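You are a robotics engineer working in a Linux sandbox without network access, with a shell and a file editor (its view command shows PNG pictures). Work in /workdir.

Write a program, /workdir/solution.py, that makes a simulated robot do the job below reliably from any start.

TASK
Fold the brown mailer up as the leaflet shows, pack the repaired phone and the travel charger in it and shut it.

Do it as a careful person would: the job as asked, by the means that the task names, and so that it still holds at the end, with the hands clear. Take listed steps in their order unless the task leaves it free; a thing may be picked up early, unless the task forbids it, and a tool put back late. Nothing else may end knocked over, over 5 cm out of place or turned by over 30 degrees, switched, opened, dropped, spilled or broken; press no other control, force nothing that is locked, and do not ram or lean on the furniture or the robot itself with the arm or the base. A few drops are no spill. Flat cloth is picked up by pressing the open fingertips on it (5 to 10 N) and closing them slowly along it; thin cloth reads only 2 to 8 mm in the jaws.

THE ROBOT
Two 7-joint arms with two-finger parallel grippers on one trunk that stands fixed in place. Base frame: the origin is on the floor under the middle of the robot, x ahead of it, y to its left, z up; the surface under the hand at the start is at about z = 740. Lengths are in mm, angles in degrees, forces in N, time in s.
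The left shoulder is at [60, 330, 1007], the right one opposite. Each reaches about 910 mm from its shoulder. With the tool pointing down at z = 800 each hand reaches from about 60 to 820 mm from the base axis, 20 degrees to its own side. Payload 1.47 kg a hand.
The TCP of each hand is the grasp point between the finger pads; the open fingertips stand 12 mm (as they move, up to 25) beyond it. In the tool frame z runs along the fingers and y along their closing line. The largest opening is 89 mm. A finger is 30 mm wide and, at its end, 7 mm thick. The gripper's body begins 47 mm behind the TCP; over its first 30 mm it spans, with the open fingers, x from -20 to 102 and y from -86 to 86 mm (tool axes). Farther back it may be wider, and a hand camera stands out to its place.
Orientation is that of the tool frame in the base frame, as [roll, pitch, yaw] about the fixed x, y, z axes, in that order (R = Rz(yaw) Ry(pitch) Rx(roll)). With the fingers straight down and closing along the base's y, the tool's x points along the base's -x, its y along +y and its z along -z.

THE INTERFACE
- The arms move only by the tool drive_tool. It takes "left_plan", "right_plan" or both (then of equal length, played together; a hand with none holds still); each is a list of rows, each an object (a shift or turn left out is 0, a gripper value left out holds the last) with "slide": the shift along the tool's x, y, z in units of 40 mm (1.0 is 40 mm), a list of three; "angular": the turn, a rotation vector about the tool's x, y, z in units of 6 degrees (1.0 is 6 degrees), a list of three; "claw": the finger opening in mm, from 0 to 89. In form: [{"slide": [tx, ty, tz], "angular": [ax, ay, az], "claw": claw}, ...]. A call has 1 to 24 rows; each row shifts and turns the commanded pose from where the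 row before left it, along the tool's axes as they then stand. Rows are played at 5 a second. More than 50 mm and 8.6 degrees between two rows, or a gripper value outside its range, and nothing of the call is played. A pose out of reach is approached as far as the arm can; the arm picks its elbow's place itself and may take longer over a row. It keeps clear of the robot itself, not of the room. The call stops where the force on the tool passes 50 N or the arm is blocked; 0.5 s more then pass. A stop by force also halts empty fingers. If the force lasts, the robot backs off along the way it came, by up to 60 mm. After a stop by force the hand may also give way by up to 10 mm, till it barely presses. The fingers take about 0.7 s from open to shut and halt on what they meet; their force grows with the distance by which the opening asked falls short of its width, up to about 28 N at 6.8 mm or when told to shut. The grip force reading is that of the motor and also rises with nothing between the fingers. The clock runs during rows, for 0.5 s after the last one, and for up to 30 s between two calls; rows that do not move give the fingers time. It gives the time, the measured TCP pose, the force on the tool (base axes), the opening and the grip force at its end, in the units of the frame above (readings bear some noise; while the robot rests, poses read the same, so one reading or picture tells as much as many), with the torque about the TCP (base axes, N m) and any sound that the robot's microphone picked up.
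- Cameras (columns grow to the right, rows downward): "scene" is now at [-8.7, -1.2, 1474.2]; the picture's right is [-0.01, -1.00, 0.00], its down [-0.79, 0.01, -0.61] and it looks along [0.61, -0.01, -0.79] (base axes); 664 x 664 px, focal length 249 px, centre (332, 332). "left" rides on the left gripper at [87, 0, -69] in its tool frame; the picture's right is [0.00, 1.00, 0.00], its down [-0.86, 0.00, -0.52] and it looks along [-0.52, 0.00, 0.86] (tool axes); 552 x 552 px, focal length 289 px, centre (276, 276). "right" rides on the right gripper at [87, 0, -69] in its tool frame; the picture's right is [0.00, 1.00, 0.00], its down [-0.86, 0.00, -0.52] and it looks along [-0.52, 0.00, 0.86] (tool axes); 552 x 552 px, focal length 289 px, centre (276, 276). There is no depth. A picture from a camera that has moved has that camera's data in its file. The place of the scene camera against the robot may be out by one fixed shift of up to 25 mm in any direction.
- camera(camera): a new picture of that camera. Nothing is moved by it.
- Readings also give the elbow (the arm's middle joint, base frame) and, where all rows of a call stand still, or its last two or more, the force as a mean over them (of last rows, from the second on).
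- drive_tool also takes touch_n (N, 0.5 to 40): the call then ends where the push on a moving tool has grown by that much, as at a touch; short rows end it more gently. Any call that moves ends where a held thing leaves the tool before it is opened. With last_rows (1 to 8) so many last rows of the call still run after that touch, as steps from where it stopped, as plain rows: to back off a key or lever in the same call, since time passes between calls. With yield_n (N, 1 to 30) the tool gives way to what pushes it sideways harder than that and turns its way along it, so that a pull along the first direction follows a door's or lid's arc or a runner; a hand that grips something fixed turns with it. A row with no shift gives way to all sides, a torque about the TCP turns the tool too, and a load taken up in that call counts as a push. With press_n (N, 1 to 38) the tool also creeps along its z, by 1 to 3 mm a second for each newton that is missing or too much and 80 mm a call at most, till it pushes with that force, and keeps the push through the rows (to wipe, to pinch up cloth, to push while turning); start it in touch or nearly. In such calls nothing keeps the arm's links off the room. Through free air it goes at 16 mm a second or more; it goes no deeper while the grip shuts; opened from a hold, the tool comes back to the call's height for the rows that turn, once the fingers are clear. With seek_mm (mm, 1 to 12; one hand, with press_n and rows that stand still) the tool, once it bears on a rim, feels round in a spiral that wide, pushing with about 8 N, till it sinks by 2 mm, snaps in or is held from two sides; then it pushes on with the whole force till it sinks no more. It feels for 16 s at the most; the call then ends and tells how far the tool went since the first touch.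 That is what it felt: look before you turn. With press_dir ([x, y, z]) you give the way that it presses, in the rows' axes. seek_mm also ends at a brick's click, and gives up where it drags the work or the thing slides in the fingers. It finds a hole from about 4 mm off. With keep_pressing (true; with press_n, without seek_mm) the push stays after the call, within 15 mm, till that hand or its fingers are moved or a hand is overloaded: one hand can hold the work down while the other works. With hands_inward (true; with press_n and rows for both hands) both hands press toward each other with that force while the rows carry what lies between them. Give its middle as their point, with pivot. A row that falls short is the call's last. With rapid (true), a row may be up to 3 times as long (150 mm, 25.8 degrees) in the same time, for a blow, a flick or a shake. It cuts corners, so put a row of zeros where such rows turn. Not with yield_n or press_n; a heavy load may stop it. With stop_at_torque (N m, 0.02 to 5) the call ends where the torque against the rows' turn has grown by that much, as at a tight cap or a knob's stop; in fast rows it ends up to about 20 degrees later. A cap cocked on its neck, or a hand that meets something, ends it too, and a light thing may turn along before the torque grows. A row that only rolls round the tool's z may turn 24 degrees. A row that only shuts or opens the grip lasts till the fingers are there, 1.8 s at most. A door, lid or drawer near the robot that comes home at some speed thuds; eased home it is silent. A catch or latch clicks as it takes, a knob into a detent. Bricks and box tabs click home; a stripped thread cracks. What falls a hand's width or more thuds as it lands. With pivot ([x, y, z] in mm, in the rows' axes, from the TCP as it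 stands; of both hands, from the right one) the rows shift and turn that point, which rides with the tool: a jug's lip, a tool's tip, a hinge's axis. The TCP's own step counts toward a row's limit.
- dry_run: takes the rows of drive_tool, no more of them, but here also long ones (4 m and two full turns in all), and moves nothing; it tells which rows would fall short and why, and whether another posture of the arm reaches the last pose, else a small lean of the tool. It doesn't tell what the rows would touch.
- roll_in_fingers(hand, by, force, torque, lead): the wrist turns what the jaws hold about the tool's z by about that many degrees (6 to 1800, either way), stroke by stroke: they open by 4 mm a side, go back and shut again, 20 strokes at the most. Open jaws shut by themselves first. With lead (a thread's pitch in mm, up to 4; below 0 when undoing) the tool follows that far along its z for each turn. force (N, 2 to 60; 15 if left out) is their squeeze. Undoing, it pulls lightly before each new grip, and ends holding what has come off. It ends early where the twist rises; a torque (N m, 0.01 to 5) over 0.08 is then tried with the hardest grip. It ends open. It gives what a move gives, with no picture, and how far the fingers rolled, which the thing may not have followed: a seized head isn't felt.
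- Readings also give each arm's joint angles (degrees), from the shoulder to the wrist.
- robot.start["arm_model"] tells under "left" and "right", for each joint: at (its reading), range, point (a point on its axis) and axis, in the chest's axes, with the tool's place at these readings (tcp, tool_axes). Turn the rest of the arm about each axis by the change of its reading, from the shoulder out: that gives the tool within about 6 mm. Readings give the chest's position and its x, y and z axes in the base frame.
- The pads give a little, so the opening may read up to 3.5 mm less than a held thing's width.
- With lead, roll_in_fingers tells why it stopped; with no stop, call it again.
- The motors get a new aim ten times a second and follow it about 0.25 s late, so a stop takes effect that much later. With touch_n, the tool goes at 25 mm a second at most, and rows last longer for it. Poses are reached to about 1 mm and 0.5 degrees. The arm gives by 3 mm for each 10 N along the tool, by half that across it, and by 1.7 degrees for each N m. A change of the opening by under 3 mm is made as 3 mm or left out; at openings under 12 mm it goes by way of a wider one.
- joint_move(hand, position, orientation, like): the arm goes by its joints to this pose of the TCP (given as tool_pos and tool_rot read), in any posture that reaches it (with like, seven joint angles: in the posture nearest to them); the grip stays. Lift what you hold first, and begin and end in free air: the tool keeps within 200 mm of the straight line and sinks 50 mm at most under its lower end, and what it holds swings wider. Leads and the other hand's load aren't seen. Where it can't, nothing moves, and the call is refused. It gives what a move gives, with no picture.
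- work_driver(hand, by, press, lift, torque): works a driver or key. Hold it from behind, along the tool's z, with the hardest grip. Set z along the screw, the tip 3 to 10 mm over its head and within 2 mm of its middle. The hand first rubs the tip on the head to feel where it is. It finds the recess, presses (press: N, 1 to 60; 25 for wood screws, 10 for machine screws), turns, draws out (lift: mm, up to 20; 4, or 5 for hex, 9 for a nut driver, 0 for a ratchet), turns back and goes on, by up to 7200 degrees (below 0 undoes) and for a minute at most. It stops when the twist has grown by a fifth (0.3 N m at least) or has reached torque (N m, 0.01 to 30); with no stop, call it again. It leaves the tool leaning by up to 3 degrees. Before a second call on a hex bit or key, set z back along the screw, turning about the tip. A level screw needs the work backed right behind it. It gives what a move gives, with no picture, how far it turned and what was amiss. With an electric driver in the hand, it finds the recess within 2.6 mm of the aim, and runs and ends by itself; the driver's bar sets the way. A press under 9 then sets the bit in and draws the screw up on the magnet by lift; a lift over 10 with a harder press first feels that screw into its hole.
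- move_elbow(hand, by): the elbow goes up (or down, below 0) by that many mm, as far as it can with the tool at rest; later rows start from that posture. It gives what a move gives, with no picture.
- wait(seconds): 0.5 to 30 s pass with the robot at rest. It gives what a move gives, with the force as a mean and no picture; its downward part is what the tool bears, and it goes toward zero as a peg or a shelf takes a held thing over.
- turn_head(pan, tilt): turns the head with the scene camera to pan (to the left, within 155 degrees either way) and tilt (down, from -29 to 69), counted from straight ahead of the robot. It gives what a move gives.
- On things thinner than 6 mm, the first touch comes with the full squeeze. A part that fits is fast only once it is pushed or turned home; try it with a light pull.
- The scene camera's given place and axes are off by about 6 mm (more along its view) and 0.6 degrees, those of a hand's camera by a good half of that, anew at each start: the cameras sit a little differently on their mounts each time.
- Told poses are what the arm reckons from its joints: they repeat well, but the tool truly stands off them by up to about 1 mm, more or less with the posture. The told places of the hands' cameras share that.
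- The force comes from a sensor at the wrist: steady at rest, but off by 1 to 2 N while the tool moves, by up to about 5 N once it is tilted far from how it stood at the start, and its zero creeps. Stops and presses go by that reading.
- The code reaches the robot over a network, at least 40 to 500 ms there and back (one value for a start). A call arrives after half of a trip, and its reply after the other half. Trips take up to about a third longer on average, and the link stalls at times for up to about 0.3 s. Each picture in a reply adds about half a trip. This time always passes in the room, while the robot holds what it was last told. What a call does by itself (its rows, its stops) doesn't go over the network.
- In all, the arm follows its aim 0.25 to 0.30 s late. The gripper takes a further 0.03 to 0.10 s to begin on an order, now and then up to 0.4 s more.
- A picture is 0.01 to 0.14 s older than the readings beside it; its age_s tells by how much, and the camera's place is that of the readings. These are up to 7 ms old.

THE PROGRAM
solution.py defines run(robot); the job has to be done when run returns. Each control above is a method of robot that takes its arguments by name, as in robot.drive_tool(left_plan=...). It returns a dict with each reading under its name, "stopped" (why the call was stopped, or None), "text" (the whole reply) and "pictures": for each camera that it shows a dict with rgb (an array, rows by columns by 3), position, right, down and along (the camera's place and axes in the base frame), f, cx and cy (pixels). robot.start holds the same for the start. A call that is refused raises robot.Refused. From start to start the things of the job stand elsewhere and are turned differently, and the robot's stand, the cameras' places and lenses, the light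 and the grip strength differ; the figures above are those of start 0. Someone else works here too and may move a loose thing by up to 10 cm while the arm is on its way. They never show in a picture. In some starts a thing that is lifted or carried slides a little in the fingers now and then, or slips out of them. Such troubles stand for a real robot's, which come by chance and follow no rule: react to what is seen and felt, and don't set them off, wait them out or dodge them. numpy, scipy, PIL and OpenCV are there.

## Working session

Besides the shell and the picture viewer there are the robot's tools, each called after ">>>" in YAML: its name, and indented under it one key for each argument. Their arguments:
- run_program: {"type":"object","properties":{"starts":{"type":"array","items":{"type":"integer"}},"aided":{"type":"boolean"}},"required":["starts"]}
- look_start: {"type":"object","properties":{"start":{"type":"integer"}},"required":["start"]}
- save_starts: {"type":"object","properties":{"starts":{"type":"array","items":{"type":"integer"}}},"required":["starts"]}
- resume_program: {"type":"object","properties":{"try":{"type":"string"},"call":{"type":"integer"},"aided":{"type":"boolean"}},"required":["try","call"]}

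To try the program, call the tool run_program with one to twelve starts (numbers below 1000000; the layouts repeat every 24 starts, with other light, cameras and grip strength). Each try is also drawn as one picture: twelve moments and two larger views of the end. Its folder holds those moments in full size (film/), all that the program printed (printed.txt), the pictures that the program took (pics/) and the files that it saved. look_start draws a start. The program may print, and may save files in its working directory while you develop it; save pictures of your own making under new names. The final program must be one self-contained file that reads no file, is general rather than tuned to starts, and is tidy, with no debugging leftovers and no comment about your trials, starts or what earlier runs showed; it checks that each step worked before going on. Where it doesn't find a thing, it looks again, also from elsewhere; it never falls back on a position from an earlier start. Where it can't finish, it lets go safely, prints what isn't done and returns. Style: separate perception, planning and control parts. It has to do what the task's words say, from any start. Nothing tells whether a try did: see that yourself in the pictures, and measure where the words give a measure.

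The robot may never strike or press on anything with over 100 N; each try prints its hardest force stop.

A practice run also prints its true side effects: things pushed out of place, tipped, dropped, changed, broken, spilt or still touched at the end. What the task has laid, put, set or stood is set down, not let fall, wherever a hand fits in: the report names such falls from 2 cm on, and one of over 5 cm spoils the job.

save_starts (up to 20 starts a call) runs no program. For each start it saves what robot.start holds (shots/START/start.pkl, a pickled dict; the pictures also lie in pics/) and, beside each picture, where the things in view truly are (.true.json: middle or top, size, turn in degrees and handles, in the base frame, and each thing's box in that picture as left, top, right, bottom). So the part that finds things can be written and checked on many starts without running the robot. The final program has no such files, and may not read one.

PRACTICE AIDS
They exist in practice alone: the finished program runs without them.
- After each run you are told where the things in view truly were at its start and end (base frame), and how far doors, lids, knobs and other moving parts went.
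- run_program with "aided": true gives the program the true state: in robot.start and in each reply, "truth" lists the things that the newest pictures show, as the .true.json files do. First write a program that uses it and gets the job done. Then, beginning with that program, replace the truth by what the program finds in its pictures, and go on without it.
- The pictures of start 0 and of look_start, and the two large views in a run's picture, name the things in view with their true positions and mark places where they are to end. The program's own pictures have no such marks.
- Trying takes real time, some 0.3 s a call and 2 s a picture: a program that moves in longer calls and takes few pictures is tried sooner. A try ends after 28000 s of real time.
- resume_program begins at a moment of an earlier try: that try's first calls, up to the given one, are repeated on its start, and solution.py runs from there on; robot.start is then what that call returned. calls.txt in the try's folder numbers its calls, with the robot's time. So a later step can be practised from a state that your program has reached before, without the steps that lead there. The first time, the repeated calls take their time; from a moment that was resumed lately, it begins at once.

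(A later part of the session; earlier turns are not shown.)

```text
Trouble while trying to bring the mailer to the hands: no hand gets the charger to its place.
Trouble while trying to bring the mailer to the hands: no hand gets the charger to its place.
Trouble while trying to bring the mailer to the hands: no hand gets the charger to its place.
Trouble while trying to bring the mailer to the hands: no hand gets the charger to its place.
Trouble while trying to bring the mailer to the hands: no hand gets the charger to its place.
Trouble while trying to bring the mailer to the hands: no hand gets the charger to its place.
Trouble while trying to bring the mailer to the hands: no hand gets the charger to its place.
Trouble while trying to bring the mailer to the hands: no hand gets the charger to its place.
Trouble while trying to bring the mailer to the hands: no hand gets the charger to its place.
Trouble while trying to bring the mailer to the hands: no hand gets the charger to its place.
Trouble while trying to bring the mailer to the hands: no hand gets the charger to its place.
Trouble while trying to bring the mailer to the hands: no hand gets the charger to its place.
Trouble while trying to bring the mailer to the hands: no hand gets the charger to its place.
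Trouble while trying to bring the mailer to the hands: no hand gets the charger to its place.
Trouble while trying to bring the mailer to the hands: no hand gets the charger to its place.
Not done: bring the mailer to the hands; loosen the back wall; raise the back wall; loosen the front wall; raise the front wall; fold the right ears in; fold the left ears in; set the front wall upright; roll the right wall in; roll the left wall in; fold the left wing in; fold the right wing in; fold the tuck flap; pack the phone and the charger; shut the lid.
83 calls, 149 s

start 11: the program ran to its end; ended at 1635 s after 735 calls; force stops 0; side effects: none; picture: runs/077_start11/film.png
truly, at the start (base frame, mm): brown mailer middle [576.0, 214.0, 741.0], turned 14.0 degrees; repaired phone middle [495.0, -155.0, 748.0], turned 116.0 degrees; brown mailer inside top [575.0, 218.0, 743.0], turned 14.0 degrees; travel charger middle [727.0, -194.0, 750.0], turned 8.0 degrees; brown mailer left wall top middle [418.0, 176.0, 741.0], turned to 0.0 degrees (shut 90.0, open 0.0); brown mailer left back ear middle [439.0, 269.0, 741.0], turned to 0.0 degrees (shut 90.0, open 0.0); brown mailer left inner wall middle [386.0, 168.0, 741.0], turned to 0.0 degrees (shut 90.0, open 0.0); brown mailer left outer wall middle [451.0, 184.0, 741.0], turned to -0.0 degrees (shut 90.0, open 0.0); leaflet middle [897.0, -229.0, 873.0], turned -89.0 degrees; brown mailer left lid wing middle [429.0, 357.0, 741.0], turned to 0.0 degrees (shut 90.0, open 0.0); brown mailer left front ear middle [480.0, 103.0, 741.0], turned to -0.0 degrees (shut 90.0, open 0.0); brown mailer back wall middle [556.0, 299.0, 741.0], turned to -0.0 degrees (shut 90.0, open 0.0); brown mailer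 lid middle [535.0, 382.0, 741.0], turned to -0.0 degrees (shut 90.0, open 0.0); brown mailer front wall middle [597.0, 130.0, 741.0], turned to 0.0 degrees (shut 90.0, open 0.0); brown mailer tuck flap middle [516.0, 461.0, 741.0], turned to -0.0 degrees (shut 90.0, open 0.0); brown mailer right front ear middle [713.0, 160.0, 741.0], turned to -0.0 degrees (shut 90.0, open 0.0)
truly, at the end (base frame, mm): brown mailer right wall top middle [443.0, -100.0, 803.0], turned to 80.8 degrees (shut 90.0, open 0.0); brown mailer right outer wall middle [443.0, -104.0, 772.0], turned to 89.6 degrees (shut 90.0, open 0.0); brown mailer right inner wall middle [443.0, -97.0, 774.0], turned to 98.5 degrees (shut 90.0, open 0.0); brown mailer left wall top middle [449.0, 90.0, 803.0], turned to 80.6 degrees (shut 90.0, open 0.0); brown mailer left outer wall middle [449.0, 93.0, 772.0], turned to 89.6 degrees (shut 90.0, open 0.0); brown mailer left inner wall middle [449.0, 86.0, 774.0], turned to 98.7 degrees (shut 90.0, open 0.0); brown mailer lid middle [446.0, -5.0, 800.0], turned to 91.1 degrees (shut 90.0, open 0.0); brown mailer front wall middle [389.0, -4.0, 772.0], turned to 89.2 degrees (shut 90.0, open 0.0); key sheet middle [533.0, 600.0, 756.0], turned -93.0 degrees; parts board middle [635.0, 640.0, 746.0], turned -90.0 degrees; display module middle [533.0, 692.0, 755.0], turned -87.0 degrees; white battery middle [731.0, 614.0, 756.0], turned -87.0 degrees
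truly, parts that move: brown mailer left wall top turns from 90 (shut) to 0 (open) degrees: 0 at the start, -0.1 to 99.3 on the way, 80.6 at the end; brown mailer left back ear turns from 90 (shut) to 0 (open) degrees: 0 at the start, -4.9 to 143.5 on the way, 89.5 at the end; brown mailer left inner wall turns from 90 (shut) to 0 (open) degrees: 0 at the start, 0 to 106.8 on the way, 98.7 at the end; brown mailer left outer wall turns from 90 (shut) to 0 (open) degrees: -0 at the start, -0 to 90.3 on the way, 89.6 at the end; brown mailer left lid wing turns from 90 (shut) to 0 (open) degrees: 0 at the start, -0.1 to 147.8 on the way, 89 at the end; brown mailer left front ear turns from 90 (shut) to 0 (open) degrees: -0 at the start, -13.1 to 144.8 on the way, 89.5 at the end; brown mailer back wall turns from 90 (shut) to 0 (open) degrees: -0 at the start, -0 to 102.4 on the way, 91.2 at the end; brown mailer lid turns from 90 (shut) to 0 (open) degrees: -0 at the start, -73.6 to 91.2 on the way, 91.1 at the end
The mailer is packed and shut.
735 calls, 2749 s

start 21: the program ran to its end; ended at 1509 s after 701 calls; force stops 0; side effects: none; picture: runs/077_start21/film.png
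truly, at the start (base frame, mm): brown mailer middle [476.0, 113.0, 741.0], turned -106.0 degrees; repaired phone middle [597.0, -118.0, 748.0], turned -150.0 degrees; brown mailer inside top [480.0, 112.0, 743.0], turned -106.0 degrees; travel charger middle [696.0, -123.0, 750.0], turned 169.0 degrees; brown mailer left outer wall middle [512.0, 237.0, 741.0], turned to -0.0 degrees (shut 90.0, open 0.0); brown mailer left wall top middle [521.0, 270.0, 741.0], turned to 0.0 degrees (shut 90.0, open 0.0); brown mailer left front ear middle [427.0, 252.0, 741.0], turned to -0.0 degrees (shut 90.0, open 0.0); brown mailer left inner wall middle [531.0, 302.0, 741.0], turned to 0.0 degrees (shut 90.0, open 0.0); brown mailer left back ear middle [592.0, 205.0, 741.0], turned to 0.0 degrees (shut 90.0, open 0.0); brown mailer front wall middle [393.0, 137.0, 741.0], turned to 0.0 degrees (shut 90.0, open 0.0); brown mailer back wall middle [560.0, 89.0, 741.0], turned to -0.0 degrees (shut 90.0, open 0.0); brown mailer left lid wing middle [673.0, 170.0, 741.0], turned to 0.0 degrees (shut 90.0, open 0.0); brown mailer lid middle [642.0, 65.0, 741.0], turned to -0.0 degrees (shut 90.0, open 0.0); brown mailer right outer wall middle [440.0, -11.0, 741.0], turned to -0.0 degrees (shut 90.0, open 0.0); brown mailer right front ear middle [360.0, 22.0, 741.0], turned to -0.0 degrees (shut 90.0, open 0.0); brown mailer right back ear middle [525.0, -26.0, 741.0], turned to 0.0 degrees (shut 90.0, open 0.0)
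truly, at the end (base frame, mm): brown mailer right wall top middle [432.0, -87.0, 803.0], turned to 81.8 degrees (shut 90.0, open 0.0); brown mailer right outer wall middle [433.0, -90.0, 772.0], turned to 89.6 degrees (shut 90.0, open 0.0); brown mailer right inner wall middle [432.0, -83.0, 773.0], turned to 97.5 degrees (shut 90.0, open 0.0); brown mailer left wall top middle [413.0, 102.0, 802.0], turned to 92.8 degrees (shut 90.0, open 0.0); brown mailer left outer wall middle [413.0, 106.0, 772.0], turned to 89.6 degrees (shut 90.0, open 0.0); brown mailer left inner wall middle [414.0, 99.0, 772.0], turned to 86.5 degrees (shut 90.0, open 0.0); brown mailer left lid wing middle [415.0, 95.0, 778.0], turned to 89.0 degrees (shut 90.0, open 0.0); brown mailer lid middle [423.0, 8.0, 800.0], turned to 91.3 degrees (shut 90.0, open 0.0); brown mailer front wall middle [366.0, 2.0, 772.0], turned to 89.3 degrees (shut 90.0, open 0.0); key sheet middle [583.0, 650.0, 756.0], turned -93.0 degrees
truly, parts that move: brown mailer left outer wall turns from 90 (shut) to 0 (open) degrees: -0 at the start, -0 to 89.9 on the way, 89.6 at the end; brown mailer left wall top turns from 90 (shut) to 0 (open) degrees: 0 at the start, -0.2 to 98.9 on the way, 92.8 at the end; brown mailer left front ear turns from 90 (shut) to 0 (open) degrees: -0 at the start, -11.3 to 144.3 on the way, 89.5 at the end; brown mailer left inner wall turns from 90 (shut) to 0 (open) degrees: 0 at the start, 0 to 109.1 on the way, 86.5 at the end; brown mailer left back ear turns from 90 (shut) to 0 (open) degrees: 0 at the start, -5.1 to 142.2 on the way, 89.5 at the end; brown mailer front wall turns from 90 (shut) to 0 (open) degrees: 0 at the start, 0 to 140.3 on the way, 89.3 at the end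; brown mailer back wall turns from 90 (shut) to 0 (open) degrees: -0 at the start, -0 to 102.7 on the way, 91.1 at the end; brown mailer left lid wing turns from 90 (shut) to 0 (open) degrees: 0 at the start, 0 to 143.9 on the way, 89 at the end
618 shut the lid: B=89 F=89 RBE=90 RFE=90 LBE=90 LFE=90 RO=90 RT=80 RI=99 LO=90 LT=80 LI=99 LW=86 RW=88 L=80 T=112
The mailer is packed and shut.
701 calls, 2531 s

start 5: the program ran to its end; ended at 1835 s after 790 calls; force stops 0; side effects: none; picture: runs/077_start5/film.png
truly, at the start (base frame, mm): brown mailer middle [643.0, 255.0, 741.0], turned 60.0 degrees; repaired phone middle [718.0, -128.0, 748.0], turned 142.0 degrees; brown mailer inside top [639.0, 257.0, 743.0], turned 60.0 degrees; travel charger middle [526.0, -1.0, 750.0], turned -27.0 degrees; brown mailer left lid wing middle [438.0, 246.0, 741.0], turned to 0.0 degrees (shut 90.0, open 0.0); brown mailer tuck flap middle [422.0, 381.0, 741.0], turned to -0.0 degrees (shut 90.0, open 0.0); brown mailer lid middle [493.0, 341.0, 741.0], turned to -0.0 degrees (shut 90.0, open 0.0); brown mailer left back ear middle [509.0, 194.0, 741.0], turned to 0.0 degrees (shut 90.0, open 0.0); brown mailer left inner wall middle [546.0, 85.0, 741.0], turned to 0.0 degrees (shut 90.0, open 0.0); brown mailer back wall middle [567.0, 298.0, 741.0], turned to -0.0 degrees (shut 90.0, open 0.0); brown mailer left wall top middle [562.0, 114.0, 741.0], turned to 0.0 degrees (shut 90.0, open 0.0); brown mailer right lid wing middle [547.0, 436.0, 741.0], turned to 0.0 degrees (shut 90.0, open 0.0); brown mailer left outer wall middle [579.0, 143.0, 741.0], turned to -0.0 degrees (shut 90.0, open 0.0); brown mailer left front ear middle [658.0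, 109.0, 741.0], turned to -0.0 degrees (shut 90.0, open 0.0); brown mailer right back ear middle [628.0, 402.0, 741.0], turned to 0.0 degrees (shut 90.0, open 0.0)
truly, at the end (base frame, mm): brown mailer right wall top middle [429.0, -92.0, 803.0], turned to 81.7 degrees (shut 90.0, open 0.0); brown mailer right outer wall middle [429.0, -95.0, 772.0], turned to 89.6 degrees (shut 90.0, open 0.0); brown mailer right inner wall middle [429.0, -88.0, 773.0], turned to 97.6 degrees (shut 90.0, open 0.0); brown mailer left wall top middle [432.0, 99.0, 803.0], turned to 80.7 degrees (shut 90.0, open 0.0); brown mailer left outer wall middle [432.0, 102.0, 772.0], turned to 89.6 degrees (shut 90.0, open 0.0); brown mailer left inner wall middle [432.0, 95.0, 774.0], turned to 98.5 degrees (shut 90.0, open 0.0); brown mailer lid middle [431.0, 4.0, 800.0], turned to 91.1 degrees (shut 90.0, open 0.0); brown mailer front wall middle [374.0, 5.0, 772.0], turned to 89.2 degrees (shut 90.0, open 0.0); key sheet middle [583.0, 600.0, 756.0], turned -93.0 degrees; display module middle [583.0, 692.0, 755.0], turned -87.0 degrees; parts board middle [685.0, 640.0, 746.0], turned -90.0 degrees
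truly, parts that move: brown mailer left lid wing turns from 90 (shut) to 0 (open) degrees: 0 at the start, -0.1 to 148.9 on the way, 89 at the end; brown mailer tuck flap turns from 90 (shut) to 0 (open) degrees: -0 at the start, -0 to 143.1 on the way, 88.5 at the end; brown mailer lid turns from 90 (shut) to 0 (open) degrees: -0 at the start, -73.6 to 91.2 on the way, 91.1 at the end; brown mailer left back ear turns from 90 (shut) to 0 (open) degrees: 0 at the start, -4.7 to 141.7 on the way, 89.5 at the end; brown mailer left inner wall turns from 90 (shut) to 0 (open) degrees: 0 at the start, 0 to 109.2 on the way, 98.5 at the end; brown mailer back wall turns from 90 (shut) to 0 (open) degrees: -0 at the start, -0 to 102.5 on the way, 91.2 at the end; brown mailer left wall top turns from 90 (shut) to 0 (open) degrees: 0 at the start, -0.2 to 99.1 on the way, 80.7 at the end; brown mailer right lid wing turns from 90 (shut) to 0 (open) degrees: 0 at the start, 0 to 147.3 on the way, 89 at the end
The mailer is packed and shut.
790 calls, 2972 s

start 8: the program ran to its end; ended at 1870 s after 771 calls; force stops 0; side effects: none; picture: runs/077_start8/film.png
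truly, at the start (base frame, mm): brown mailer middle [643.0, 116.0, 741.0], turned 52.0 degrees; repaired phone middle [458.0, -85.0, 748.0], turned -96.0 degrees; brown mailer inside top [640.0, 119.0, 743.0], turned 52.0 degrees; travel charger middle [714.0, -131.0, 750.0], turned 28.0 degrees; brown mailer lid middle [507.0, 222.0, 741.0], turned to -0.0 degrees (shut 90.0, open 0.0); brown mailer tuck flap middle [443.0, 272.0, 741.0], turned to -0.0 degrees (shut 90.0, open 0.0); brown mailer left lid wing middle [440.0, 136.0, 741.0], turned to 0.0 degrees (shut 90.0, open 0.0); brown mailer back wall middle [575.0, 170.0, 741.0], turned to -0.0 degrees (shut 90.0, open 0.0); brown mailer right lid wing middle [574.0, 309.0, 741.0], turned to 0.0 degrees (shut 90.0, open 0.0); brown mailer left back ear middle [502.0, 74.0, 741.0], turned to 0.0 degrees (shut 90.0, open 0.0); brown mailer right back ear middle [649.0, 264.0, 741.0], turned to 0.0 degrees (shut 90.0, open 0.0); brown mailer left outer wall middle [564.0, 15.0, 741.0], turned to -0.0 degrees (shut 90.0, open 0.0); brown mailer right outer wall middle [723.0, 218.0, 741.0], turned to -0.0 degrees (shut 90.0, open 0.0); brown mailer left wall top middle [544.0, -12.0, 741.0], turned to 0.0 degrees (shut 90.0, open 0.0); brown mailer left inner wall middle [523.0, -38.0, 741.0], turned to 0.0 degrees (shut 90.0, open 0.0); brown mailer right wall top middle [743.0, 245.0, 741.0], turned to 0.0 degrees (shut 90.0, open 0.0)
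truly, at the end (base frame, mm): brown mailer right wall top middle [433.0, -105.0, 802.0], turned to 94.3 degrees (shut 90.0, open 0.0); brown mailer right outer wall middle [433.0, -108.0, 772.0], turned to 89.6 degrees (shut 90.0, open 0.0); brown mailer right inner wall middle [433.0, -101.0, 772.0], turned to 85.9 degrees (shut 90.0, open 0.0); brown mailer right lid wing middle [433.0, -97.0, 778.0], turned to 88.0 degrees (shut 90.0, open 0.0); brown mailer left wall top middle [431.0, 86.0, 803.0], turned to 80.4 degrees (shut 90.0, open 0.0); brown mailer left outer wall middle [431.0, 89.0, 772.0], turned to 89.6 degrees (shut 90.0, open 0.0); brown mailer left inner wall middle [431.0, 82.0, 774.0], turned to 98.8 degrees (shut 90.0, open 0.0); brown mailer lid middle [432.0, -9.0, 800.0], turned to 91.0 degrees (shut 90.0, open 0.0); brown mailer front wall middle [375.0, -10.0, 772.0], turned to 89.2 degrees (shut 90.0, open 0.0); key sheet middle [583.0, 650.0, 756.0], turned -93.0 degrees
truly, parts that move: brown mailer lid turns from 90 (shut) to 0 (open) degrees: -0 at the start, -75 to 91.2 on the way, 91 at the end; brown mailer tuck flap turns from 90 (shut) to 0 (open) degrees: -0 at the start, -0 to 143.3 on the way, 88.6 at the end; brown mailer left lid wing turns from 90 (shut) to 0 (open) degrees: 0 at the start, -0.5 to 149 on the way, 89 at the end; brown mailer back wall turns from 90 (shut) to 0 (open) degrees: -0 at the start, -0 to 102.6 on the way, 91.2 at the end; brown mailer right lid wing turns from 90 (shut) to 0 (open) degrees: 0 at the start, 0 to 146.9 on the way, 88 at the end; brown mailer left back ear turns from 90 (shut) to 0 (open) degrees: 0 at the start, -5 to 142.8 on the way, 89.5 at the end; brown mailer right back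 ear turns from 90 (shut) to 0 (open) degrees: 0 at the start, -1 to 143.4 on the way, 89.5 at the end; brown mailer left outer wall turns from 90 (shut) to 0 (open) degrees: -0 at the start, -0 to 89.9 on the way, 89.6 at the end
The mailer is packed and shut.
771 calls, 3047 s

start 12: the program ran to its end; ended at 1587 s after 761 calls; force stops 0; side effects: none; picture: runs/077_start12/film.png
truly, at the start (base frame, mm): brown mailer middle [623.0, 78.0, 741.0], turned 29.0 degrees; repaired phone middle [699.0, -265.0, 748.0], turned -5.0 degrees; brown mailer inside top [621.0, 82.0, 743.0], turned 29.0 degrees; travel charger middle [714.0, -73.0, 750.0], turned -22.0 degrees; brown mailer back wall middle [580.0, 154.0, 741.0], turned to -0.0 degrees (shut 90.0, open 0.0); brown mailer lid middle [538.0, 228.0, 741.0], turned to -0.0 degrees (shut 90.0, open 0.0); brown mailer right back ear middle [686.0, 212.0, 741.0], turned to 0.0 degrees (shut 90.0, open 0.0); brown mailer right lid wing middle [634.0, 283.0, 741.0], turned to 0.0 degrees (shut 90.0, open 0.0); brown mailer tuck flap middle [498.0, 300.0, 741.0], turned to -0.0 degrees (shut 90.0, open 0.0); brown mailer left lid wing middle [443.0, 175.0, 741.0], turned to 0.0 degrees (shut 90.0, open 0.0); brown mailer left back ear middle [477.0, 94.0, 741.0], turned to 0.0 degrees (shut 90.0, open 0.0); brown mailer right outer wall middle [736.0, 141.0, 741.0], turned to -0.0 degrees (shut 90.0, open 0.0); brown mailer right wall top middle [765.0, 158.0, 741.0], turned to 0.0 degrees (shut 90.0, open 0.0); brown mailer left outer wall middle [511.0, 15.0, 741.0], turned to -0.0 degrees (shut 90.0, open 0.0); brown mailer front wall middle [666.0, 3.0, 741.0], turned to 0.0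 degrees (shut 90.0, open 0.0); brown mailer right inner wall middle [794.0, 174.0, 741.0], turned to 0.0 degrees (shut 90.0, open 0.0)
truly, at the end (base frame, mm): brown mailer right wall top middle [458.0, -100.0, 803.0], turned to 81.0 degrees (shut 90.0, open 0.0); brown mailer right outer wall middle [458.0, -103.0, 772.0], turned to 89.6 degrees (shut 90.0, open 0.0); brown mailer right inner wall middle [458.0, -96.0, 774.0], turned to 98.2 degrees (shut 90.0, open 0.0); brown mailer left wall top middle [463.0, 90.0, 803.0], turned to 80.4 degrees (shut 90.0, open 0.0); brown mailer left outer wall middle [463.0, 94.0, 772.0], turned to 89.6 degrees (shut 90.0, open 0.0); brown mailer left inner wall middle [463.0, 87.0, 774.0], turned to 98.8 degrees (shut 90.0, open 0.0); brown mailer lid middle [460.0, -5.0, 800.0], turned to 91.0 degrees (shut 90.0, open 0.0); brown mailer front wall middle [403.0, -3.0, 772.0], turned to 89.2 degrees (shut 90.0, open 0.0); key sheet middle [633.0, 600.0, 756.0], turned -93.0 degrees; display module middle [633.0, 692.0, 755.0], turned -87.0 degrees; parts board middle [735.0, 640.0, 746.0], turned -90.0 degrees
truly, parts that move: brown mailer back wall turns from 90 (shut) to 0 (open) degrees: -0 at the start, -0 to 102.4 on the way, 91.2 at the end; brown mailer lid turns from 90 (shut) to 0 (open) degrees: -0 at the start, -71.5 to 91.2 on the way, 91 at the end; brown mailer right back ear turns from 90 (shut) to 0 (open) degrees: 0 at the start, -1 to 143.3 on the way, 89.5 at the end; brown mailer right lid wing turns from 90 (shut) to 0 (open) degrees: 0 at the start, -0.1 to 149.1 on the way, 89 at the end; brown mailer tuck flap turns from 90 (shut) to 0 (open) degrees: -0 at the start, -0 to 142.7 on the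 way, 88.6 at the end; brown mailer left lid wing turns from 90 (shut) to 0 (open) degrees: 0 at the start, 0 to 147 on the way, 89 at the end; brown mailer left back ear turns from 90 (shut) to 0 (open) degrees: 0 at the start, -4.7 to 140.5 on the way, 89.5 at the end; brown mailer right outer wall turns from 90 (shut) to 0 (open) degrees: -0 at the start, -0 to 90.4 on the way, 89.6 at the end
Trouble while trying to bring the mailer to the hands: the load slipped from the fingers.
The mailer is packed and shut.
761 calls, 2593 s

start 13: the program ran to its end; ended at 2209 s after 959 calls; force stops 0; side effects: none; picture: runs/077_start13/film.png
truly, at the start (base frame, mm): brown mailer middle [628.0, 87.0, 741.0], turned 118.0 degrees; repaired phone middle [601.0, -320.0, 748.0], turned -55.0 degrees; brown mailer inside top [625.0, 85.0, 743.0], turned 118.0 degrees; travel charger middle [741.0, -281.0, 750.0], turned 93.0 degrees; brown mailer right lid wing middle [424.0, 104.0, 741.0], turned to 0.0 degrees (shut 90.0, open 0.0); brown mailer right back ear middle [497.0, 154.0, 741.0], turned to 0.0 degrees (shut 90.0, open 0.0); brown mailer lid middle [475.0, 7.0, 741.0], turned to -0.0 degrees (shut 90.0, open 0.0); brown mailer back wall middle [551.0, 47.0, 741.0], turned to -0.0 degrees (shut 90.0, open 0.0); brown mailer right outer wall middle [568.0, 201.0, 741.0], turned to -0.0 degrees (shut 90.0, open 0.0); brown mailer tuck flap middle [403.0, -31.0, 741.0], turned to -0.0 degrees (shut 90.0, open 0.0); brown mailer right wall top middle [553.0, 231.0, 741.0], turned to 0.0 degrees (shut 90.0, open 0.0); brown mailer right inner wall middle [537.0, 261.0, 741.0], turned to 0.0 degrees (shut 90.0, open 0.0); brown mailer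 left lid wing middle [525.0, -90.0, 741.0], turned to 0.0 degrees (shut 90.0, open 0.0); brown mailer left back ear middle [608.0, -59.0, 741.0], turned to 0.0 degrees (shut 90.0, open 0.0); brown mailer right front ear middle [649.0, 233.0, 741.0], turned to -0.0 degrees (shut 90.0, open 0.0); brown mailer front wall middle [705.0, 127.0, 741.0], turned to 0.0 degrees (shut 90.0, open 0.0)
truly, at the end (base frame, mm): brown mailer middle [341.0, 92.0, 741.0], turned -115.0 degrees; repaired phone middle [353.0, 114.0, 751.0], turned 157.0 degrees; brown mailer inside top [344.0, 90.0, 743.0], turned -115.0 degrees; travel charger middle [616.0, -138.0, 750.0], turned 97.0 degrees; brown mailer left wall top middle [380.0, 178.0, 803.0], turned to 80.7 degrees (shut 90.0, open 0.0); brown mailer left lid wing middle [451.0, 139.0, 858.0], turned to 84.8 degrees (shut 90.0, open 0.0); brown mailer left outer wall middle [382.0, 181.0, 772.0], turned to 89.6 degrees (shut 90.0, open 0.0); brown mailer left inner wall middle [379.0, 175.0, 774.0], turned to 98.5 degrees (shut 90.0, open 0.0); brown mailer left front ear middle [352.0, 191.0, 771.0], turned to 89.5 degrees (shut 90.0, open 0.0); brown mailer left back ear middle [409.0, 165.0, 771.0], turned to 89.5 degrees (shut 90.0, open 0.0); brown mailer lid middle [428.0, 52.0, 842.0], turned to -43.3 degrees (shut 90.0, open 0.0); brown mailer tuck flap middle [448.0, 43.0, 903.0], turned to 81.2 degrees (shut 90.0, open 0.0); brown mailer front wall middle [289.0, 115.0, 772.0], turned to 90.1 degrees (shut 90.0, open 0.0); brown mailer back wall middle [393.0, 68.0, 772.0], turned to 88.9 degrees (shut 90.0, open 0.0); brown mailer right lid wing middle [377.0, -22.0, 858.0], turned to 86.9 degrees (shut 90.0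, open 0.0); brown mailer right wall top middle [301.0, 5.0, 803.0], turned to 81.0 degrees (shut 90.0, open 0.0)
truly, parts that move: brown mailer right lid wing turns from 90 (shut) to 0 (open) degrees: 0 at the start, 0 to 149 on the way, 86.9 at the end; brown mailer right back ear turns from 90 (shut) to 0 (open) degrees: 0 at the start, -1 to 142.9 on the way, 89.5 at the end; brown mailer lid turns from 90 (shut) to 0 (open) degrees: -0 at the start, -73 to 14.5 on the way, -43.3 at the end; brown mailer back wall turns from 90 (shut) to 0 (open) degrees: -0 at the start, -0 to 102.9 on the way, 88.9 at the end; brown mailer right outer wall turns from 90 (shut) to 0 (open) degrees: -0 at the start, -0 to 90.3 on the way, 89.6 at the end; brown mailer tuck flap turns from 90 (shut) to 0 (open) degrees: -0 at the start, -0 to 142.9 on the way, 81.2 at the end; brown mailer right wall top turns from 90 (shut) to 0 (open) degrees: 0 at the start, -0.1 to 94.9 on the way, 81 at the end; brown mailer right inner wall turns from 90 (shut) to 0 (open) degrees: 0 at the start, 0 to 110.6 on the way, 98.2 at the end
Trouble while trying to look: the mailer is not to be seen as it was expected.
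Trouble while trying to pack the phone and the charger: the phone is not to be seen.
Trouble while trying to look: the mailer is not to be seen as it was expected.
Trouble while trying to pack the phone and the charger: the phone is not to be seen.
Trouble while trying to look: the mailer is not to be seen as it was expected.
Trouble while trying to pack the phone and the charger: the phone is not to be seen.
Trouble while trying to look: the mailer is not to be seen as it was expected.
Trouble while trying to pack the phone and the charger: the phone is not to be seen.
Trouble while trying to look: the mailer is not to be seen as it was expected.
Trouble while trying to pack the phone and the charger: the phone is not to be seen.
Trouble while trying to look: the mailer is not to be seen as it was expected.
Trouble while trying to pack the phone and the charger: the phone is not to be seen.
Trouble while trying to look: the mailer is not to be seen as it was expected.
Trouble while trying to pack the phone and the charger: the fingers came down on the phone.
Trouble while trying to look: the mailer is not to be seen as it was expected.
Trouble while trying to pack the phone and the charger: the phone is not to be seen.
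Trouble while trying to look: the mailer is not to be seen as it was expected.
Not done: pack the phone and the charger; shut the lid.
959 calls, 3542 s
```

```bash
cd /workdir; awk '/^=== pack/{n++} n>=1' runs/077_start13/log.txt | grep -v joint | cut -c1-260 | sed -E 's/ drive//; s/ +/ /g; s/\[ /[/g; s/ \]/]/g' | head -48
```

```text
=== pack the phone and the charger (resume at 654)
655 t1347 free_hands:84 l[38.8 -58.6 20.9] w29 F[-0.5 -0.2 -0.2] box=(1,-2,0) 
656 t1350 free_hands:84 l[261.2 -50.3 149.3] w29 F[-0.5 0.2 -0.3] 
661 t1358 view:43 camer 
 SEEN 54 find_thing s phone [602.4 -319.6 304.5] ERR [1.4 0.4 -0.5] sc0.90 cl0.83 (0.3s)
 SEEN 55 find_thing s charger [596.5 -209.8 284.3] ERR [1.5 0.2 5.3] sc0.99 cl0.61 (0.2s)
667 t1367 view:43 camer 
 SEEN 56 find_thing r phone [602. -320.3 304.7] ERR [1. -0.3 -0.3] sc1.00 cl0.89 (0.1s)
668 t1369 close_in:177 r[602.9 -320.5 57.6] w68 F[0.5 -0.1 -0.4] 
669 t1369 view:43 camer 
 SEEN 57 find_thing r phone [602.2 -319.9 304.7] ERR [1.2 0.1 -0.3] sc1.00 cl0.90 (0.1s)
670 t1372 close_in:177 r[601.5 -320.1 11.6] w68 F[-0.2 -0.6 -0.1] 
671 t1373 take:192 r[601.6 -319.8 8.] w49 F[-0.3 -0.7 0.] 
672 t1379 carry:222 r[427.7 -170.2 86.9] w49 F[-0.4 -0.9 -1.4] phone=(428,-169,87,179,t0) 
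673 t1381 carry:222 r[436.4 19.5 86.2] w49 F[-0.4 -0.8 -0.9] phone=(436,20,87,179,t1) 
674 t1381 view:43 camer [rF[0 -1 -1]] phone=(436,20,86,179,t0) 
 SEEN 58 held_thing r phone [436.4 19.8 178.7] ERR [0.4 -0.2 -0.3] scnan cl0.84 (0.2s)
675 t1382 lower_into_mailer:205 r[435. 17.8 85.8] w49 F[-0.3 -1. -0.9] phone=(435,18,86,179,t0) 
676 t1387 lower_into_mailer:205 r[436.3 16.5 10.8] w49 F[-0.1 -0.1 1.4] phone=(436,17,11,179,t0) touch
677 t1388 carry:231 r[435.4 16.6 12.4] w56 F[0.2 0.6 0.7] phone=(435,17,11,179,t0) 
678 t1390 carry:233 r[435. 16.4 162.4] w56 F[-0.2 0.2 0.9] 
679 t1393 free_hands:84 r[260.5 -14.5 161.1] w56 F[-0.4 -0.4 0.7] 
680 t1394 view_from:47 r[255.9 5.2 170.5] w89 F[-0.2 -0.4 0.7] 
686 t1405 view_from:48 r[130. -9.6 270.7] w89 F[1.2 -0.4 -0.5] 
687 t1405 view:43 camer 
688 t1407 view_from:50 r[260.3 -10.3 270.3] w89 F[0.1 0.1 -0.6] 
 SEEN 59 follow_mailer r [436.3 -4.2 -91.3] L=-44 ERR [-0.9 2.3 -0.3] scnan cl0.83 (6.0s)
 SEEN 60 find_thing r phone [436.7 17.7 178.6] ERR [1.7 0.7 -0.4] sc0.96 cl0.82 (0.1s)
=== pack the phone and the charger (resume at 688)
692 t1418 view:43 camer 
 SEEN 61 find_thing s charger [596.5 -209.9 104.3] ERR [1.5 0.1 5.3] sc0.99 cl0.61 (0.2s)
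696 t1424 view:43 camer 
 SEEN 62 find_thing r charger [596.2 -210.2 98.7] ERR [1.2 -0.2 -0.3] sc1.00 cl0.86 (0.1s)
697 t1425 close_in:177 r[596.4 -209.4 58.] w72 F[0.2 0.4 1.] charger=(601,-187,10,99,t0) 
698 t1425 view:43 camer charger=(613,-143,10,98,t0) 
 SEEN 63 find_thing r charger [612.5 -149.2 98.1] ERR [-0.5 -6.2 0.1] sc-0.01 cl0.82 (0.1s)
699 t1427 take:195 r[596.1 -209.9 148.3] w89 F[0.6 0.6 0.] charger=(615,-137,10,98,t0) 
707 t1438 view:43 camer 
 SEEN 64 find_thing r charger [616.1 -136.9 97.9] ERR [1.1 0.1 -0.1] sc0.31 cl0.86 (0.1s)
708 t1440 close_in:177 r[615.4 -137.2 57.6] w72 F[0.5 0.1 0.1] 
709 t1440 view:43 camer 
 SEEN 65 find_thing r charger [616. -136.8 96.8] ERR [1. 0.2 -1.2] sc1.00 cl0.79 (0.1s)
710 t1443 close_in:177 r[617.7 -136.5 12.8] w72 F[-0.3 0.1 0.2] 
711 t1445 take:192 r[617.6 -136.3 8.4] w52 F[-0.2 -0.1 0.] charger=(617,-137,10,97,t0) 
712 t1450 carry:222 r[435.4 -62.3 89.1] w52 F[1. -0.8 1.] B=91 L=-36 T=85 LI=98 box=(-89,-93,-23) phone=(357,109,11,157,t0) charger=(435,-64,91,89,t0) 
713 t1450 view:43 camer [rF[1 -1 1]] charger=(435,-64,90,89,t0) 
 SEEN 66 held_thing r charger [434. -63.1 88.7] ERR [-1. 0.9 -0.3] scnan cl0.39 (0.1s)
714 t1451 lower_into_mailer:205 r[435. -63. 88.2] w52 F[0. -0.2 -0.8] phone=(357,110,11,157,t0) 
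```

```bash
cd /workdir; grep -E "SEEN|TROUB|===|carry|take" runs/077_start3/log.txt | head -30 | cut -c1-200; awk '/^=== shut/{n++} n==1' runs/077_start21/log.txt | grep -v joint | cut -c1-220 | sed -E 's/ drive//; s/ +/ /g; s/\[ /[/g; s/ \]/]/g' | head -30
```

```text
=== find the mailer (resume at 0)
2 t3 take_overview:55 joint r[ 79.8  35.9 293.7] w89 F[-0.1  0.  -0.2] q[  -7    3   38  101   -2   76 -114]  
3 t5 take_overview:55 joint r[141.9  66.6 278.8] w89 F[-0.4 -0.4  0.3] q[-43   7  69 103  -7  75 -86]  
4 t6 take_overview:55 joint r[203.8  61.6 264.1] w89 F[0.4 0.3 0. ] q[-74  22 100 110 -22  75 -57]  
5 t8 take_overview:55 joint r[266.6  11.4 249.2] w89 F[ 0.   0.2 -0.2] q[-94  37 118 123 -33  78 -28]  
6 t9 take_overview:55 joint r[327.8 -42.9 235. ] w89 F[0.  0.1 0.8] q[-110   48  126  135  -38   81    0]  
7 t10 take_overview:55 joint r[390.3 -89.9 220.1] w89 F[-0.2 -0.1 -0.7] q[-128   55  132  143  -38   82   25]  
8 t12 take_overview:55 joint l[400.1  77.2 220.8] w89 F[ 0.1 -0.2  0.4] q[-75   1  66 116  -1  64 112]  
9 t14 take_overview:55 joint l[394.3  27.7 221. ] w89 F[-0.5 -0.3  0.2] q[-110   30  112  124  -30   71   71]  
10 t15 take_overview:55 joint l[390.  -90.3 219.8] w89 F[ 0.6  0.4 -0.4] q[-125   57  131  143  -40   84   27]  
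   SEEN 1 find_blank s [534.8 212.7  60. ]  ERR [-1.7 -7.6 -0. ]  sc0.71 clnan (0.6s)
=== measure the mailer (resume at 11)
   SEEN 2 calibrate srrrlll [529.1 217.4  60. ]  ERR [-0.5 -0.4 -0. ]  scnan cl0.73 (3.3s)
   SEEN 3 bench_edge s 220.0 scnan clnan (0.0s)
=== find the phone and the charger (resume at 46)
   SEEN 4 find_thing s phone [509.2 -76.8 329.1] ERR [0.2 0.2 1.1] sc0.93 cl0.84 (0.4s)
   SEEN 5 find_thing s charger [725.7 188.   37.6] ERR [ 2.7  0.  -3.4] sc0.99 cl0.58 (0.2s)
=== bring the mailer to the hands (resume at 47)
48 t72 take:188 joint r[ 413.9 -311.7  200.8] w89 F[0.2 0.  0.1] q[-103   50  120  137  -42   78   19]  
49 t73 take:188 joint r[ 458.1 -232.9  182.3] w89 F[-0.1  0.  -0.1] q[-82  41 107 129 -42  72  10]  
50 t74 take:188 joint r[ 493.  -155.   163.6] w89 F[ 0.2 -0.1  0.2] q[-58  35  90 120 -39  66   2]  
51 t76 take:188 joint r[509.7 -77.4 144.4] w89 F[ 0.1  0.  -0.2] q[-30  29  67 111 -31  61  -8]  
   SEEN 6 find_thing r phone [507.4 -76.8 327.9] ERR [-1.6  0.2 -0.1] sc1.00 cl0.83 (0.1s)
   SEEN 7 find_thing r phone [507.6 -77.1 327.9] ERR [-1.4 -0.1 -0.1] sc1.00 cl0.85 (0.2s)
56 t82 take:192 drive r[507.8 -77.4   3.8] w49 F[-0.4  0.4  0.5] phone=(508,-77,8,-32,t0) 
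57 t85 carry:222 drive r[ 610.1 -210.1   34.2] w49 F[-0.5  0.1 -0.8] phone=(611,-210,38,-90,t0) 
58 t86 carry:224 drive r[ 610.6 -210.4   21.9] w49 F[-0.2  0.1 -0.7] phone=(611,-211,26,-90,t0) 
59 t88 carry:224 drive r[ 610.1 -209.9    3.7] w49 F[-0.1 -0.2  1. ] phone=(611,-210,8,-90,t0) touch
60 t89 carry:231 drive r[ 610.  -209.8    6.9] w65 F[-0.2  0.1  0.8]  
61 t90 carry:233 drive r[ 609.8 -210.   157.1] w65 F[-0.3  0.   0.8]  
=== shut the lid (resume at 618)
619 t1283 hold_down:71 r[256.6 -10. 258.4] w0 F[-0.5 -0.3 0.2] 
624 t1295 hold_down:71 r[88.8 -5.5 79.7] w0 F[-0.7 -0.5 0.] T=85 box=(-4,-1,-0) phone=(436,23,11,179,t0) charger=(434,-60,13,90,t0) 
625 t1297 hold_down:71 r[88.5 -4.8 70.9] w0 F[0.4 0.1 0.4] touch
626 t1298 hold_down:71 r[87.3 -5.1 69.9] w0 F[0.1 -0.1 13.2] 
627 t1299 hold_down:71 r[87.4 -5.1 70.1] w0 F[0.5 -0.4 9.3] 
628 t1300 view_from:47 l[393.1 -80.2 220.] w88 F[-0.3 0.1 0.1] [rF[0 0 6]] 
632 t1308 view_from:48 l[129.9 -10. 270.3] w89 F[-0.2 0.5 0.1] [rF[0 0 8]] 
633 t1308 view:43 camer [rF[0 0 8]] 
634 t1310 view_from:50 l[259.6 -9.1 269.9] w89 F[0.1 -0.2 0.1] [rF[0 0 8]] 
 SEEN 55 follow_mailer l [434.7 0.9 -90.8] L=-43 ERR [-0.9 -0.3 0.2] scnan cl0.83 (9.2s)
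638 t1324 shut:539 l[10.2 92.1 127.9] w88 F[0.2 0.3 0.5] [rF[1 0 8]] 
639 t1326 shut:541 l[10.7 61.9 149.] w89 F[0.1 0.3 0.3] [rF[1 -1 8]] L=-28 
640 t1328 shut:541 l[10.2 21.1 157.] w89 F[-0.2 1.1 0.] [rF[0 0 8]] B=91 L=-7 
641 t1330 shut:541 l[10.7 -17. 153.8] w89 F[0. 1. 0.3] [rF[1 0 8]] L=17 
642 t1333 shut:541 l[9.7 -23.2 134.6] w39 F[1.6 1.8 7.1] [rF[1 -2 8]] L=30 T=104 LT=94 LI=86 RT=82 box=(-1,-15,8) phone=(419,25,11,-173,t0) charger=(427,-58,13,98,t0) 
643 t1334 shut:541 l[9.6 -24.3 113.7] w39 F[-0.1 0.4 1.3] [rF[1 -2 8]] L=40 T=126 LT=93 LW=87 stopped in row 3 (left hand): the held thing left the tool; the commanded pose is now the measured one
644 t1337 shut:541 l[8.2 -32.1 79.1] w46 F[-1. 0.1 3.9] [rF[1 -2 8]] L=62 T=129 LW=88 box=(-1,-14,8) 
645 t1340 shut:541 l[8.4 -46.7 58.8] w72 F[7. -5.7 23.5] [rF[1 -1 7]] F=91 L=82 T=119 LW=89 RW=89 
646 t1341 shut:541 l[8.6 -46.7 57.1] w74 F[7.9 -7.1 26.5] [rF[1 -1 7]] B=90 L=84 T=120 
647 t1357 shut:542 wait [rF[0 0 7]] L=85 charger=(427,-59,13,98,t0) 
648 t1358 shut:544 l[9.8 -47.4 75.9] w65 F[0. 0.2 -0.3] [rF[0 0 6]] F=90 L=79 T=99 box=(-1,-13,7) phone=(420,25,11,-174,t0) charger=(427,-58,13,97,t0) stopped in row 5 (left hand): the held thing left the too
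649 t1360 shut:544 l[10.1 -47.2 104.6] w65 F[0. 0. 0.3] [rF[-1 1 7]] 
650 t1363 free_hands:84 l[259.7 -49.8 179.4] w65 F[-0. 0.1 -0.1] [rF[0 -1 8]] L=78 
651 t1364 free_hands:84 r[93.3 -3.2 71.1] w0 F[-0.2 -0.1 -0.1] 
652 t1366 free_hands:84 r[261.1 -21.6 150.] w0 F[-0. -0.2 -0.1] 
653 t1368 view_from:47 l[258.4 -40.8 186.5] w89 F[-0.1 0.1 -0.1] 
657 t1375 view_from:48 l[199.8 -51. 129.7] w89 F[0.3 -0.5 0.] 
658 t1375 view:43 camer 
659 t1377 view_from:50 l[259.9 -10.6 129.3] w89 F[0.2 0.5 0.1] 
```

```bash
cd /workdir; ls runs/077_start3/*.pkl | head -30; cat dev/smoke.py | head -70; cat dev/lk.py
```

```text
runs/077_start3/look_001.pkl
runs/077_start3/look_002.pkl
runs/077_start3/look_003.pkl
runs/077_start3/look_004.pkl
runs/077_start3/look_005.pkl
runs/077_start3/look_006.pkl
runs/077_start3/look_007.pkl
runs/077_start3/look_008.pkl
runs/077_start3/look_009.pkl
runs/077_start3/look_010.pkl
runs/077_start3/look_011.pkl
runs/077_start3/look_012.pkl
runs/077_start3/look_013.pkl
runs/077_start3/look_014.pkl
runs/077_start3/look_015.pkl
runs/077_start3/look_016.pkl
runs/077_start3/look_017.pkl
runs/077_start3/look_018.pkl
runs/077_start3/look_019.pkl
runs/077_start3/look_020.pkl
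runs/077_start3/look_021.pkl
runs/077_start3/look_022.pkl
runs/077_start3/look_023.pkl
runs/077_start3/look_024.pkl
runs/077_start3/look_025.pkl
runs/077_start3/look_026.pkl
runs/077_start3/look_027.pkl
runs/077_start3/look_028.pkl
runs/077_start3/look_029.pkl
runs/077_start3/look_030.pkl
"""Runs every step once on a mock robot, to catch slips of the pen."""
import drive,pickle,sys,os,builtins,dis,types,numpy as np
from scipy.spatial.transform import Rotation as Ro
os.chdir('/tmp'); M=drive.load()
def names(c):
    for i in dis.get_instructions(c):
        if i.opname=='LOAD_GLOBAL': yield i.argval
    for k in c.co_consts:
        if isinstance(k,types.CodeType): yield from names(k)
used=set(names(compile(drive.source(),'x','exec')))
print('undefined:',[n for n in used if n not in M.__dict__ and not hasattr(builtins,n)])
if len(sys.argv)>1: sys.exit()
class Robot:
    class Refused(Exception): pass
    def __init__(s): s.start=pickle.load(open('/workdir/shots/0/start.pkl','rb')); s.r=dict(s.start); s.n=0; s.held=2.7
    def reply(s,stopped=None): s.n+=1; s.r={**s.r,'stopped':stopped,'text':''}; return s.r
    def drive_tool(s,touch_n=None,**k):
        s.r=dict(s.r)
        for h in('left','right'):
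            p,R=np.array(s.r[h+'_tool_pos']),Ro.from_euler('xyz',s.r[h+'_tool_rot'],degrees=True); rows=k.get(h+'_plan',[]); assert len(rows)<=24
            for row in rows:
                d=np.array(row.get('slide',[0,0,0]))*40; assert np.linalg.norm(d)<=50
                p=p+R.apply(d); R=R*Ro.from_rotvec(np.array(row.get('angular',[0,0,0]))*6,degrees=True)
                if 'claw' in row: assert 0<=row['claw']<=89; s.r[h+'_grip_width']=row['claw'] or s.held
            s.r[h+'_tool_pos'],s.r[h+'_tool_rot']=p,R.as_euler('xyz',degrees=True)
        return s.reply('as was asked' if touch_n and touch_n<=2 else None)
    def joint_move(s,hand,position,orientation,like): s.r={**s.r,hand+'_tool_pos':position,hand+'_tool_rot':orientation}; return s.reply()
    def camera(s,camera): return s.reply()
    def wait(s,seconds): return s.reply()
    def turn_head(s,pan,tilt): return s.reply()
class Sight:
    def __getattr__(s,n):
        if n=='find_thing': return lambda v,t,m,near=None: M.vec(*{'phone':(600,-220,30),'charger':(520,-300,10)}[t.name]) if near is None else near
        if n=='clutter': return lambda v:np.array([[400.,-420]])
        if n=='follow_mailer': return lambda v,m,ex:m._replace(folds={**m.folds,**ex})
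        if n=='bench_edge': return lambda v:300
        if n=='held_thing': return lambda v,t,m,near,*a:near
        return lambda *a,**k: w.mailer
M.Hand.check_hold=lambda s:None; M.Sight=Sight; M.View=lambda *a:a; M.Link.picture=lambda s,c:None
r=Robot(); w=M.Workplace(r); w.know(M.Mailer(M.vec(500,130,20),{}))
for st in M.steps(w):
    n=r.n; r.held=49 if 'phone' in st.words else 52 if 'charger' in st.words else 45 if 'bring' in st.words else 2.7
    for f in filter(None,(st.do,st.check,st.done)):
        try: f()
        except M.Trouble as e: print('  trouble in',st.words,':',e)
    F=dict(w.mailer.folds)
    for key,d in {'loosen the back':{'back':28},'raise the back':{'back':82},'loosen the front':{'front':50},'raise the front':{'front':84},'tuck':{'lid':-40,'tuck':84}}.items():
        if key in st.words: F.update(d)
    if 'roll' in st.words: w.latched.add(st.words.split()[2])
    w.know(M.Mailer(M.vec(455,3,-89),F) if 'find' not in st.words and 'measure' not in st.words else w.mailer); print(r.n-n,end=' ')
print('=',r.n)
import pickle,glob,cv2,numpy as np
def looks(*runs,name=None):
    for r in runs:
        for f in sorted(glob.glob(f'/workdir/runs/{r}/look_*.pkl')):
            d=pickle.load(open(f,'rb'))
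            if name is None or d['name'] in name: d['file']=f[14:-4].replace('look_',''); yield d
def sheet(ims,cols,path,size=None):
    if size: ims=[cv2.resize(i,(size,size),interpolation=cv2.INTER_AREA) for i in ims]
    ims=ims+[ims[0]*0]*(-len(ims)%cols)
    cv2.imwrite(path,np.vstack([np.hstack(ims[i:i+cols]) for i in range(0,len(ims),cols)])[...,::-1])
def label(im,t): im=np.ascontiguousarray(im).copy(); cv2.putText(im,t,(4,18),0,.55,(0,255,255),1,cv2.LINE_AA); return im
```

View /workdir/runs/077_start3/film.png

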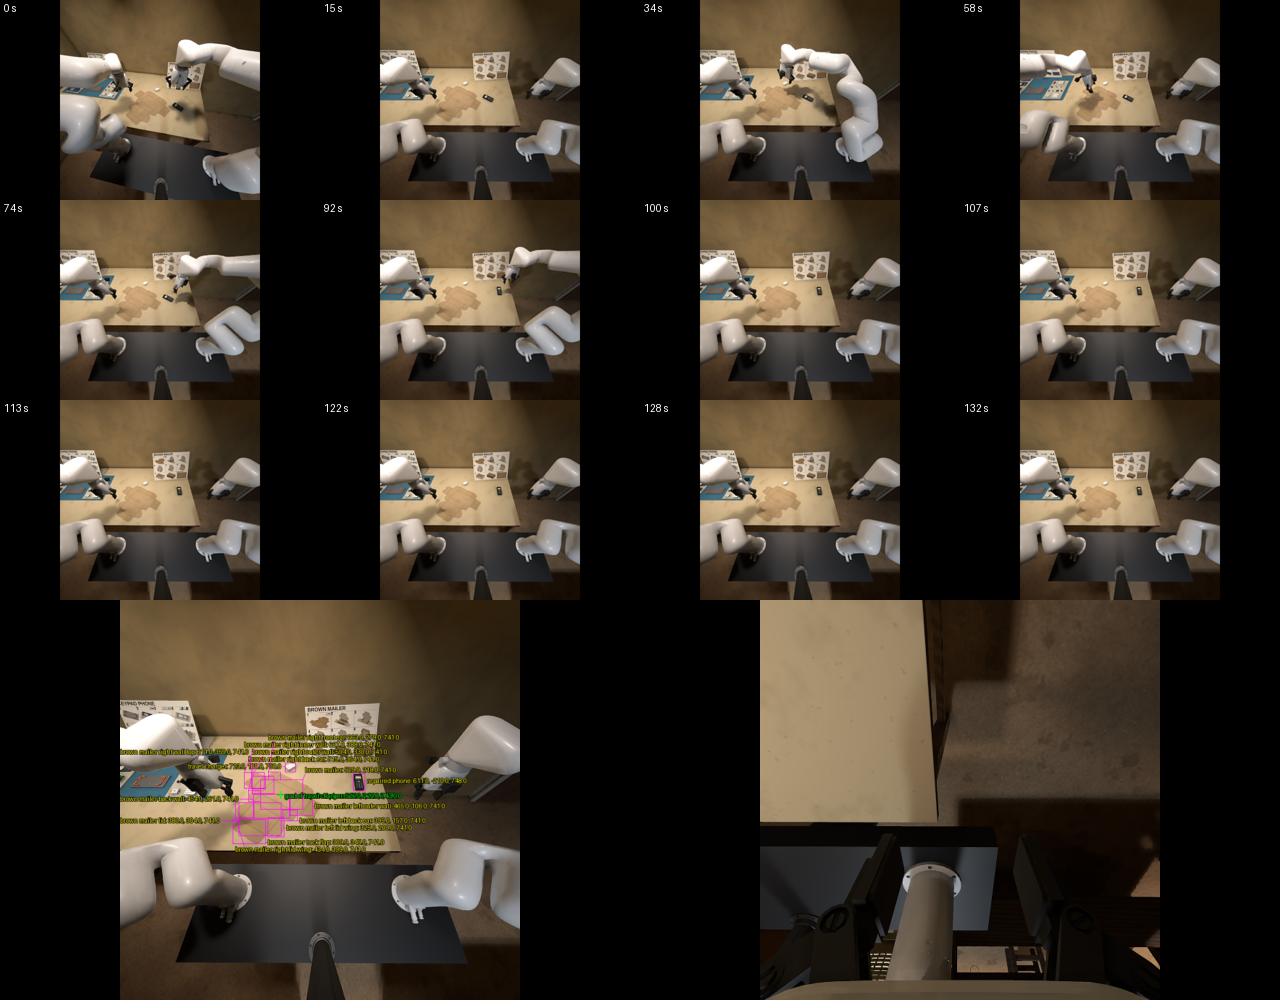

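```bash
cd /workdir; ls dev shots | tr '\n' ' '; echo; grep -l "parking_spots\|in_the_way" dev/*.py; cat dev/v4.py | head -60; ls runs/*/look_004.pkl | sed -E 's/.*start([0-9]+).*/\1/' | sort -n | uniq | tr '\n' ' '
```

```text
dev: __pycache__ a.png b.png drive.py ed.py fing.py geo.py halfshut.py kin.py lib0.py lib1.py lk.py m0.png m1.png m2.png m3.png model.py mont.py o1.py ortho.py plan.py rl.sh rs.sh smoke.py steps.py steps2.py steps3.py steps4.py summ.py t1.py t10.py t2.py t3.py t4.py t5.py t6.py t7.py t8.py t9.py v1.py v10.py v11.py v12.py v13.py v14.py v15.py v16.py v17.py v18.py v19.py v2.py v20.py v21.py v22.py v23.py v24.py v3.py v4.py v5.py v6.py v7.py v8.py v9.py x1.py  shots: 0 1 10 11 12 13 14 15 16 17 18 19 2 20 21 22 23 3 4 5 6 7 8 9 
dev/t6.py
from lk import *
import drive,time,sys
M=drive.load()
def view(d): return M.View(d['camera'],d['picture'],d['hands'])
def truth(d): return M.Mailer(*drive.true_mailer(d['truth']))
def err(m,t):
    e=np.r_[M.Frame(t.place).point_in(np.r_[m.place[:2],740])[:2],M.wrap(m.place[2]-t.place[2])]
    return f'{e} '+' '.join(f'{drive.AB(k)}{m.folds.get(k,0)-v:+.0f}' for k,v in t.folds.items() if abs(m.folds.get(k,0)-v)>3)
def draw(v,rgb,shape,state,col=(0,255,0)):
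    im=np.ascontiguousarray(rgb).copy(); _,e=M.seen_edges(v,shape,state)
    im=cv2.resize(im,None,fx=2,fy=2,interpolation=cv2.INTER_CUBIC)
    for p in v.project(e.points): cv2.circle(im,tuple(np.round((p*2+.5)*4).astype(int)),3,col,-1,cv2.LINE_AA,2)
    return im
def calibrated(run):
    L=list(looks(run)); c=[i for i,d in enumerate(L) if d['name']=='calibrate'][0]
    sc=[d for d in L[:c] if d['name']=='find_mailer'][-1]['views'][0]
    S=M.Sight(); t=time.time(); b=S.find_blank(view(sc)); tr=truth(L[c]['views'][0]); print('blank',err(b,tr))
    vs=[view(v) for v in L[c]['views']]+[view(sc)]
    m=S.calibrate(vs[-1],vs[:-1],b); print('calibrated',err(m,tr),f'{time.time()-t:.1f}s',{k:v.round(2) for k,v in S.errors.items()})
    print('clarity',[round(M.clarity([S.corrected(v)],M.MailerShape(),M.state_of(m)),2) for v in vs])
    return S,m,L[c]['views']+[sc]
if __name__=='__main__':
    for run in('069_start3','069_start12','064_start12'):
        S,m,D=calibrated(run)
    sheet([cv2.resize(draw(S.corrected(view(d)),d['picture']['rgb'],M.MailerShape(),M.state_of(m)),(660,660),interpolation=cv2.INTER_AREA) for d in D[:6]],3,'a.png')
0 1 2 3 4 5 6 7 8 9 10 11 12 13 14 15 16 17 18 19 20 21 22 23 
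```

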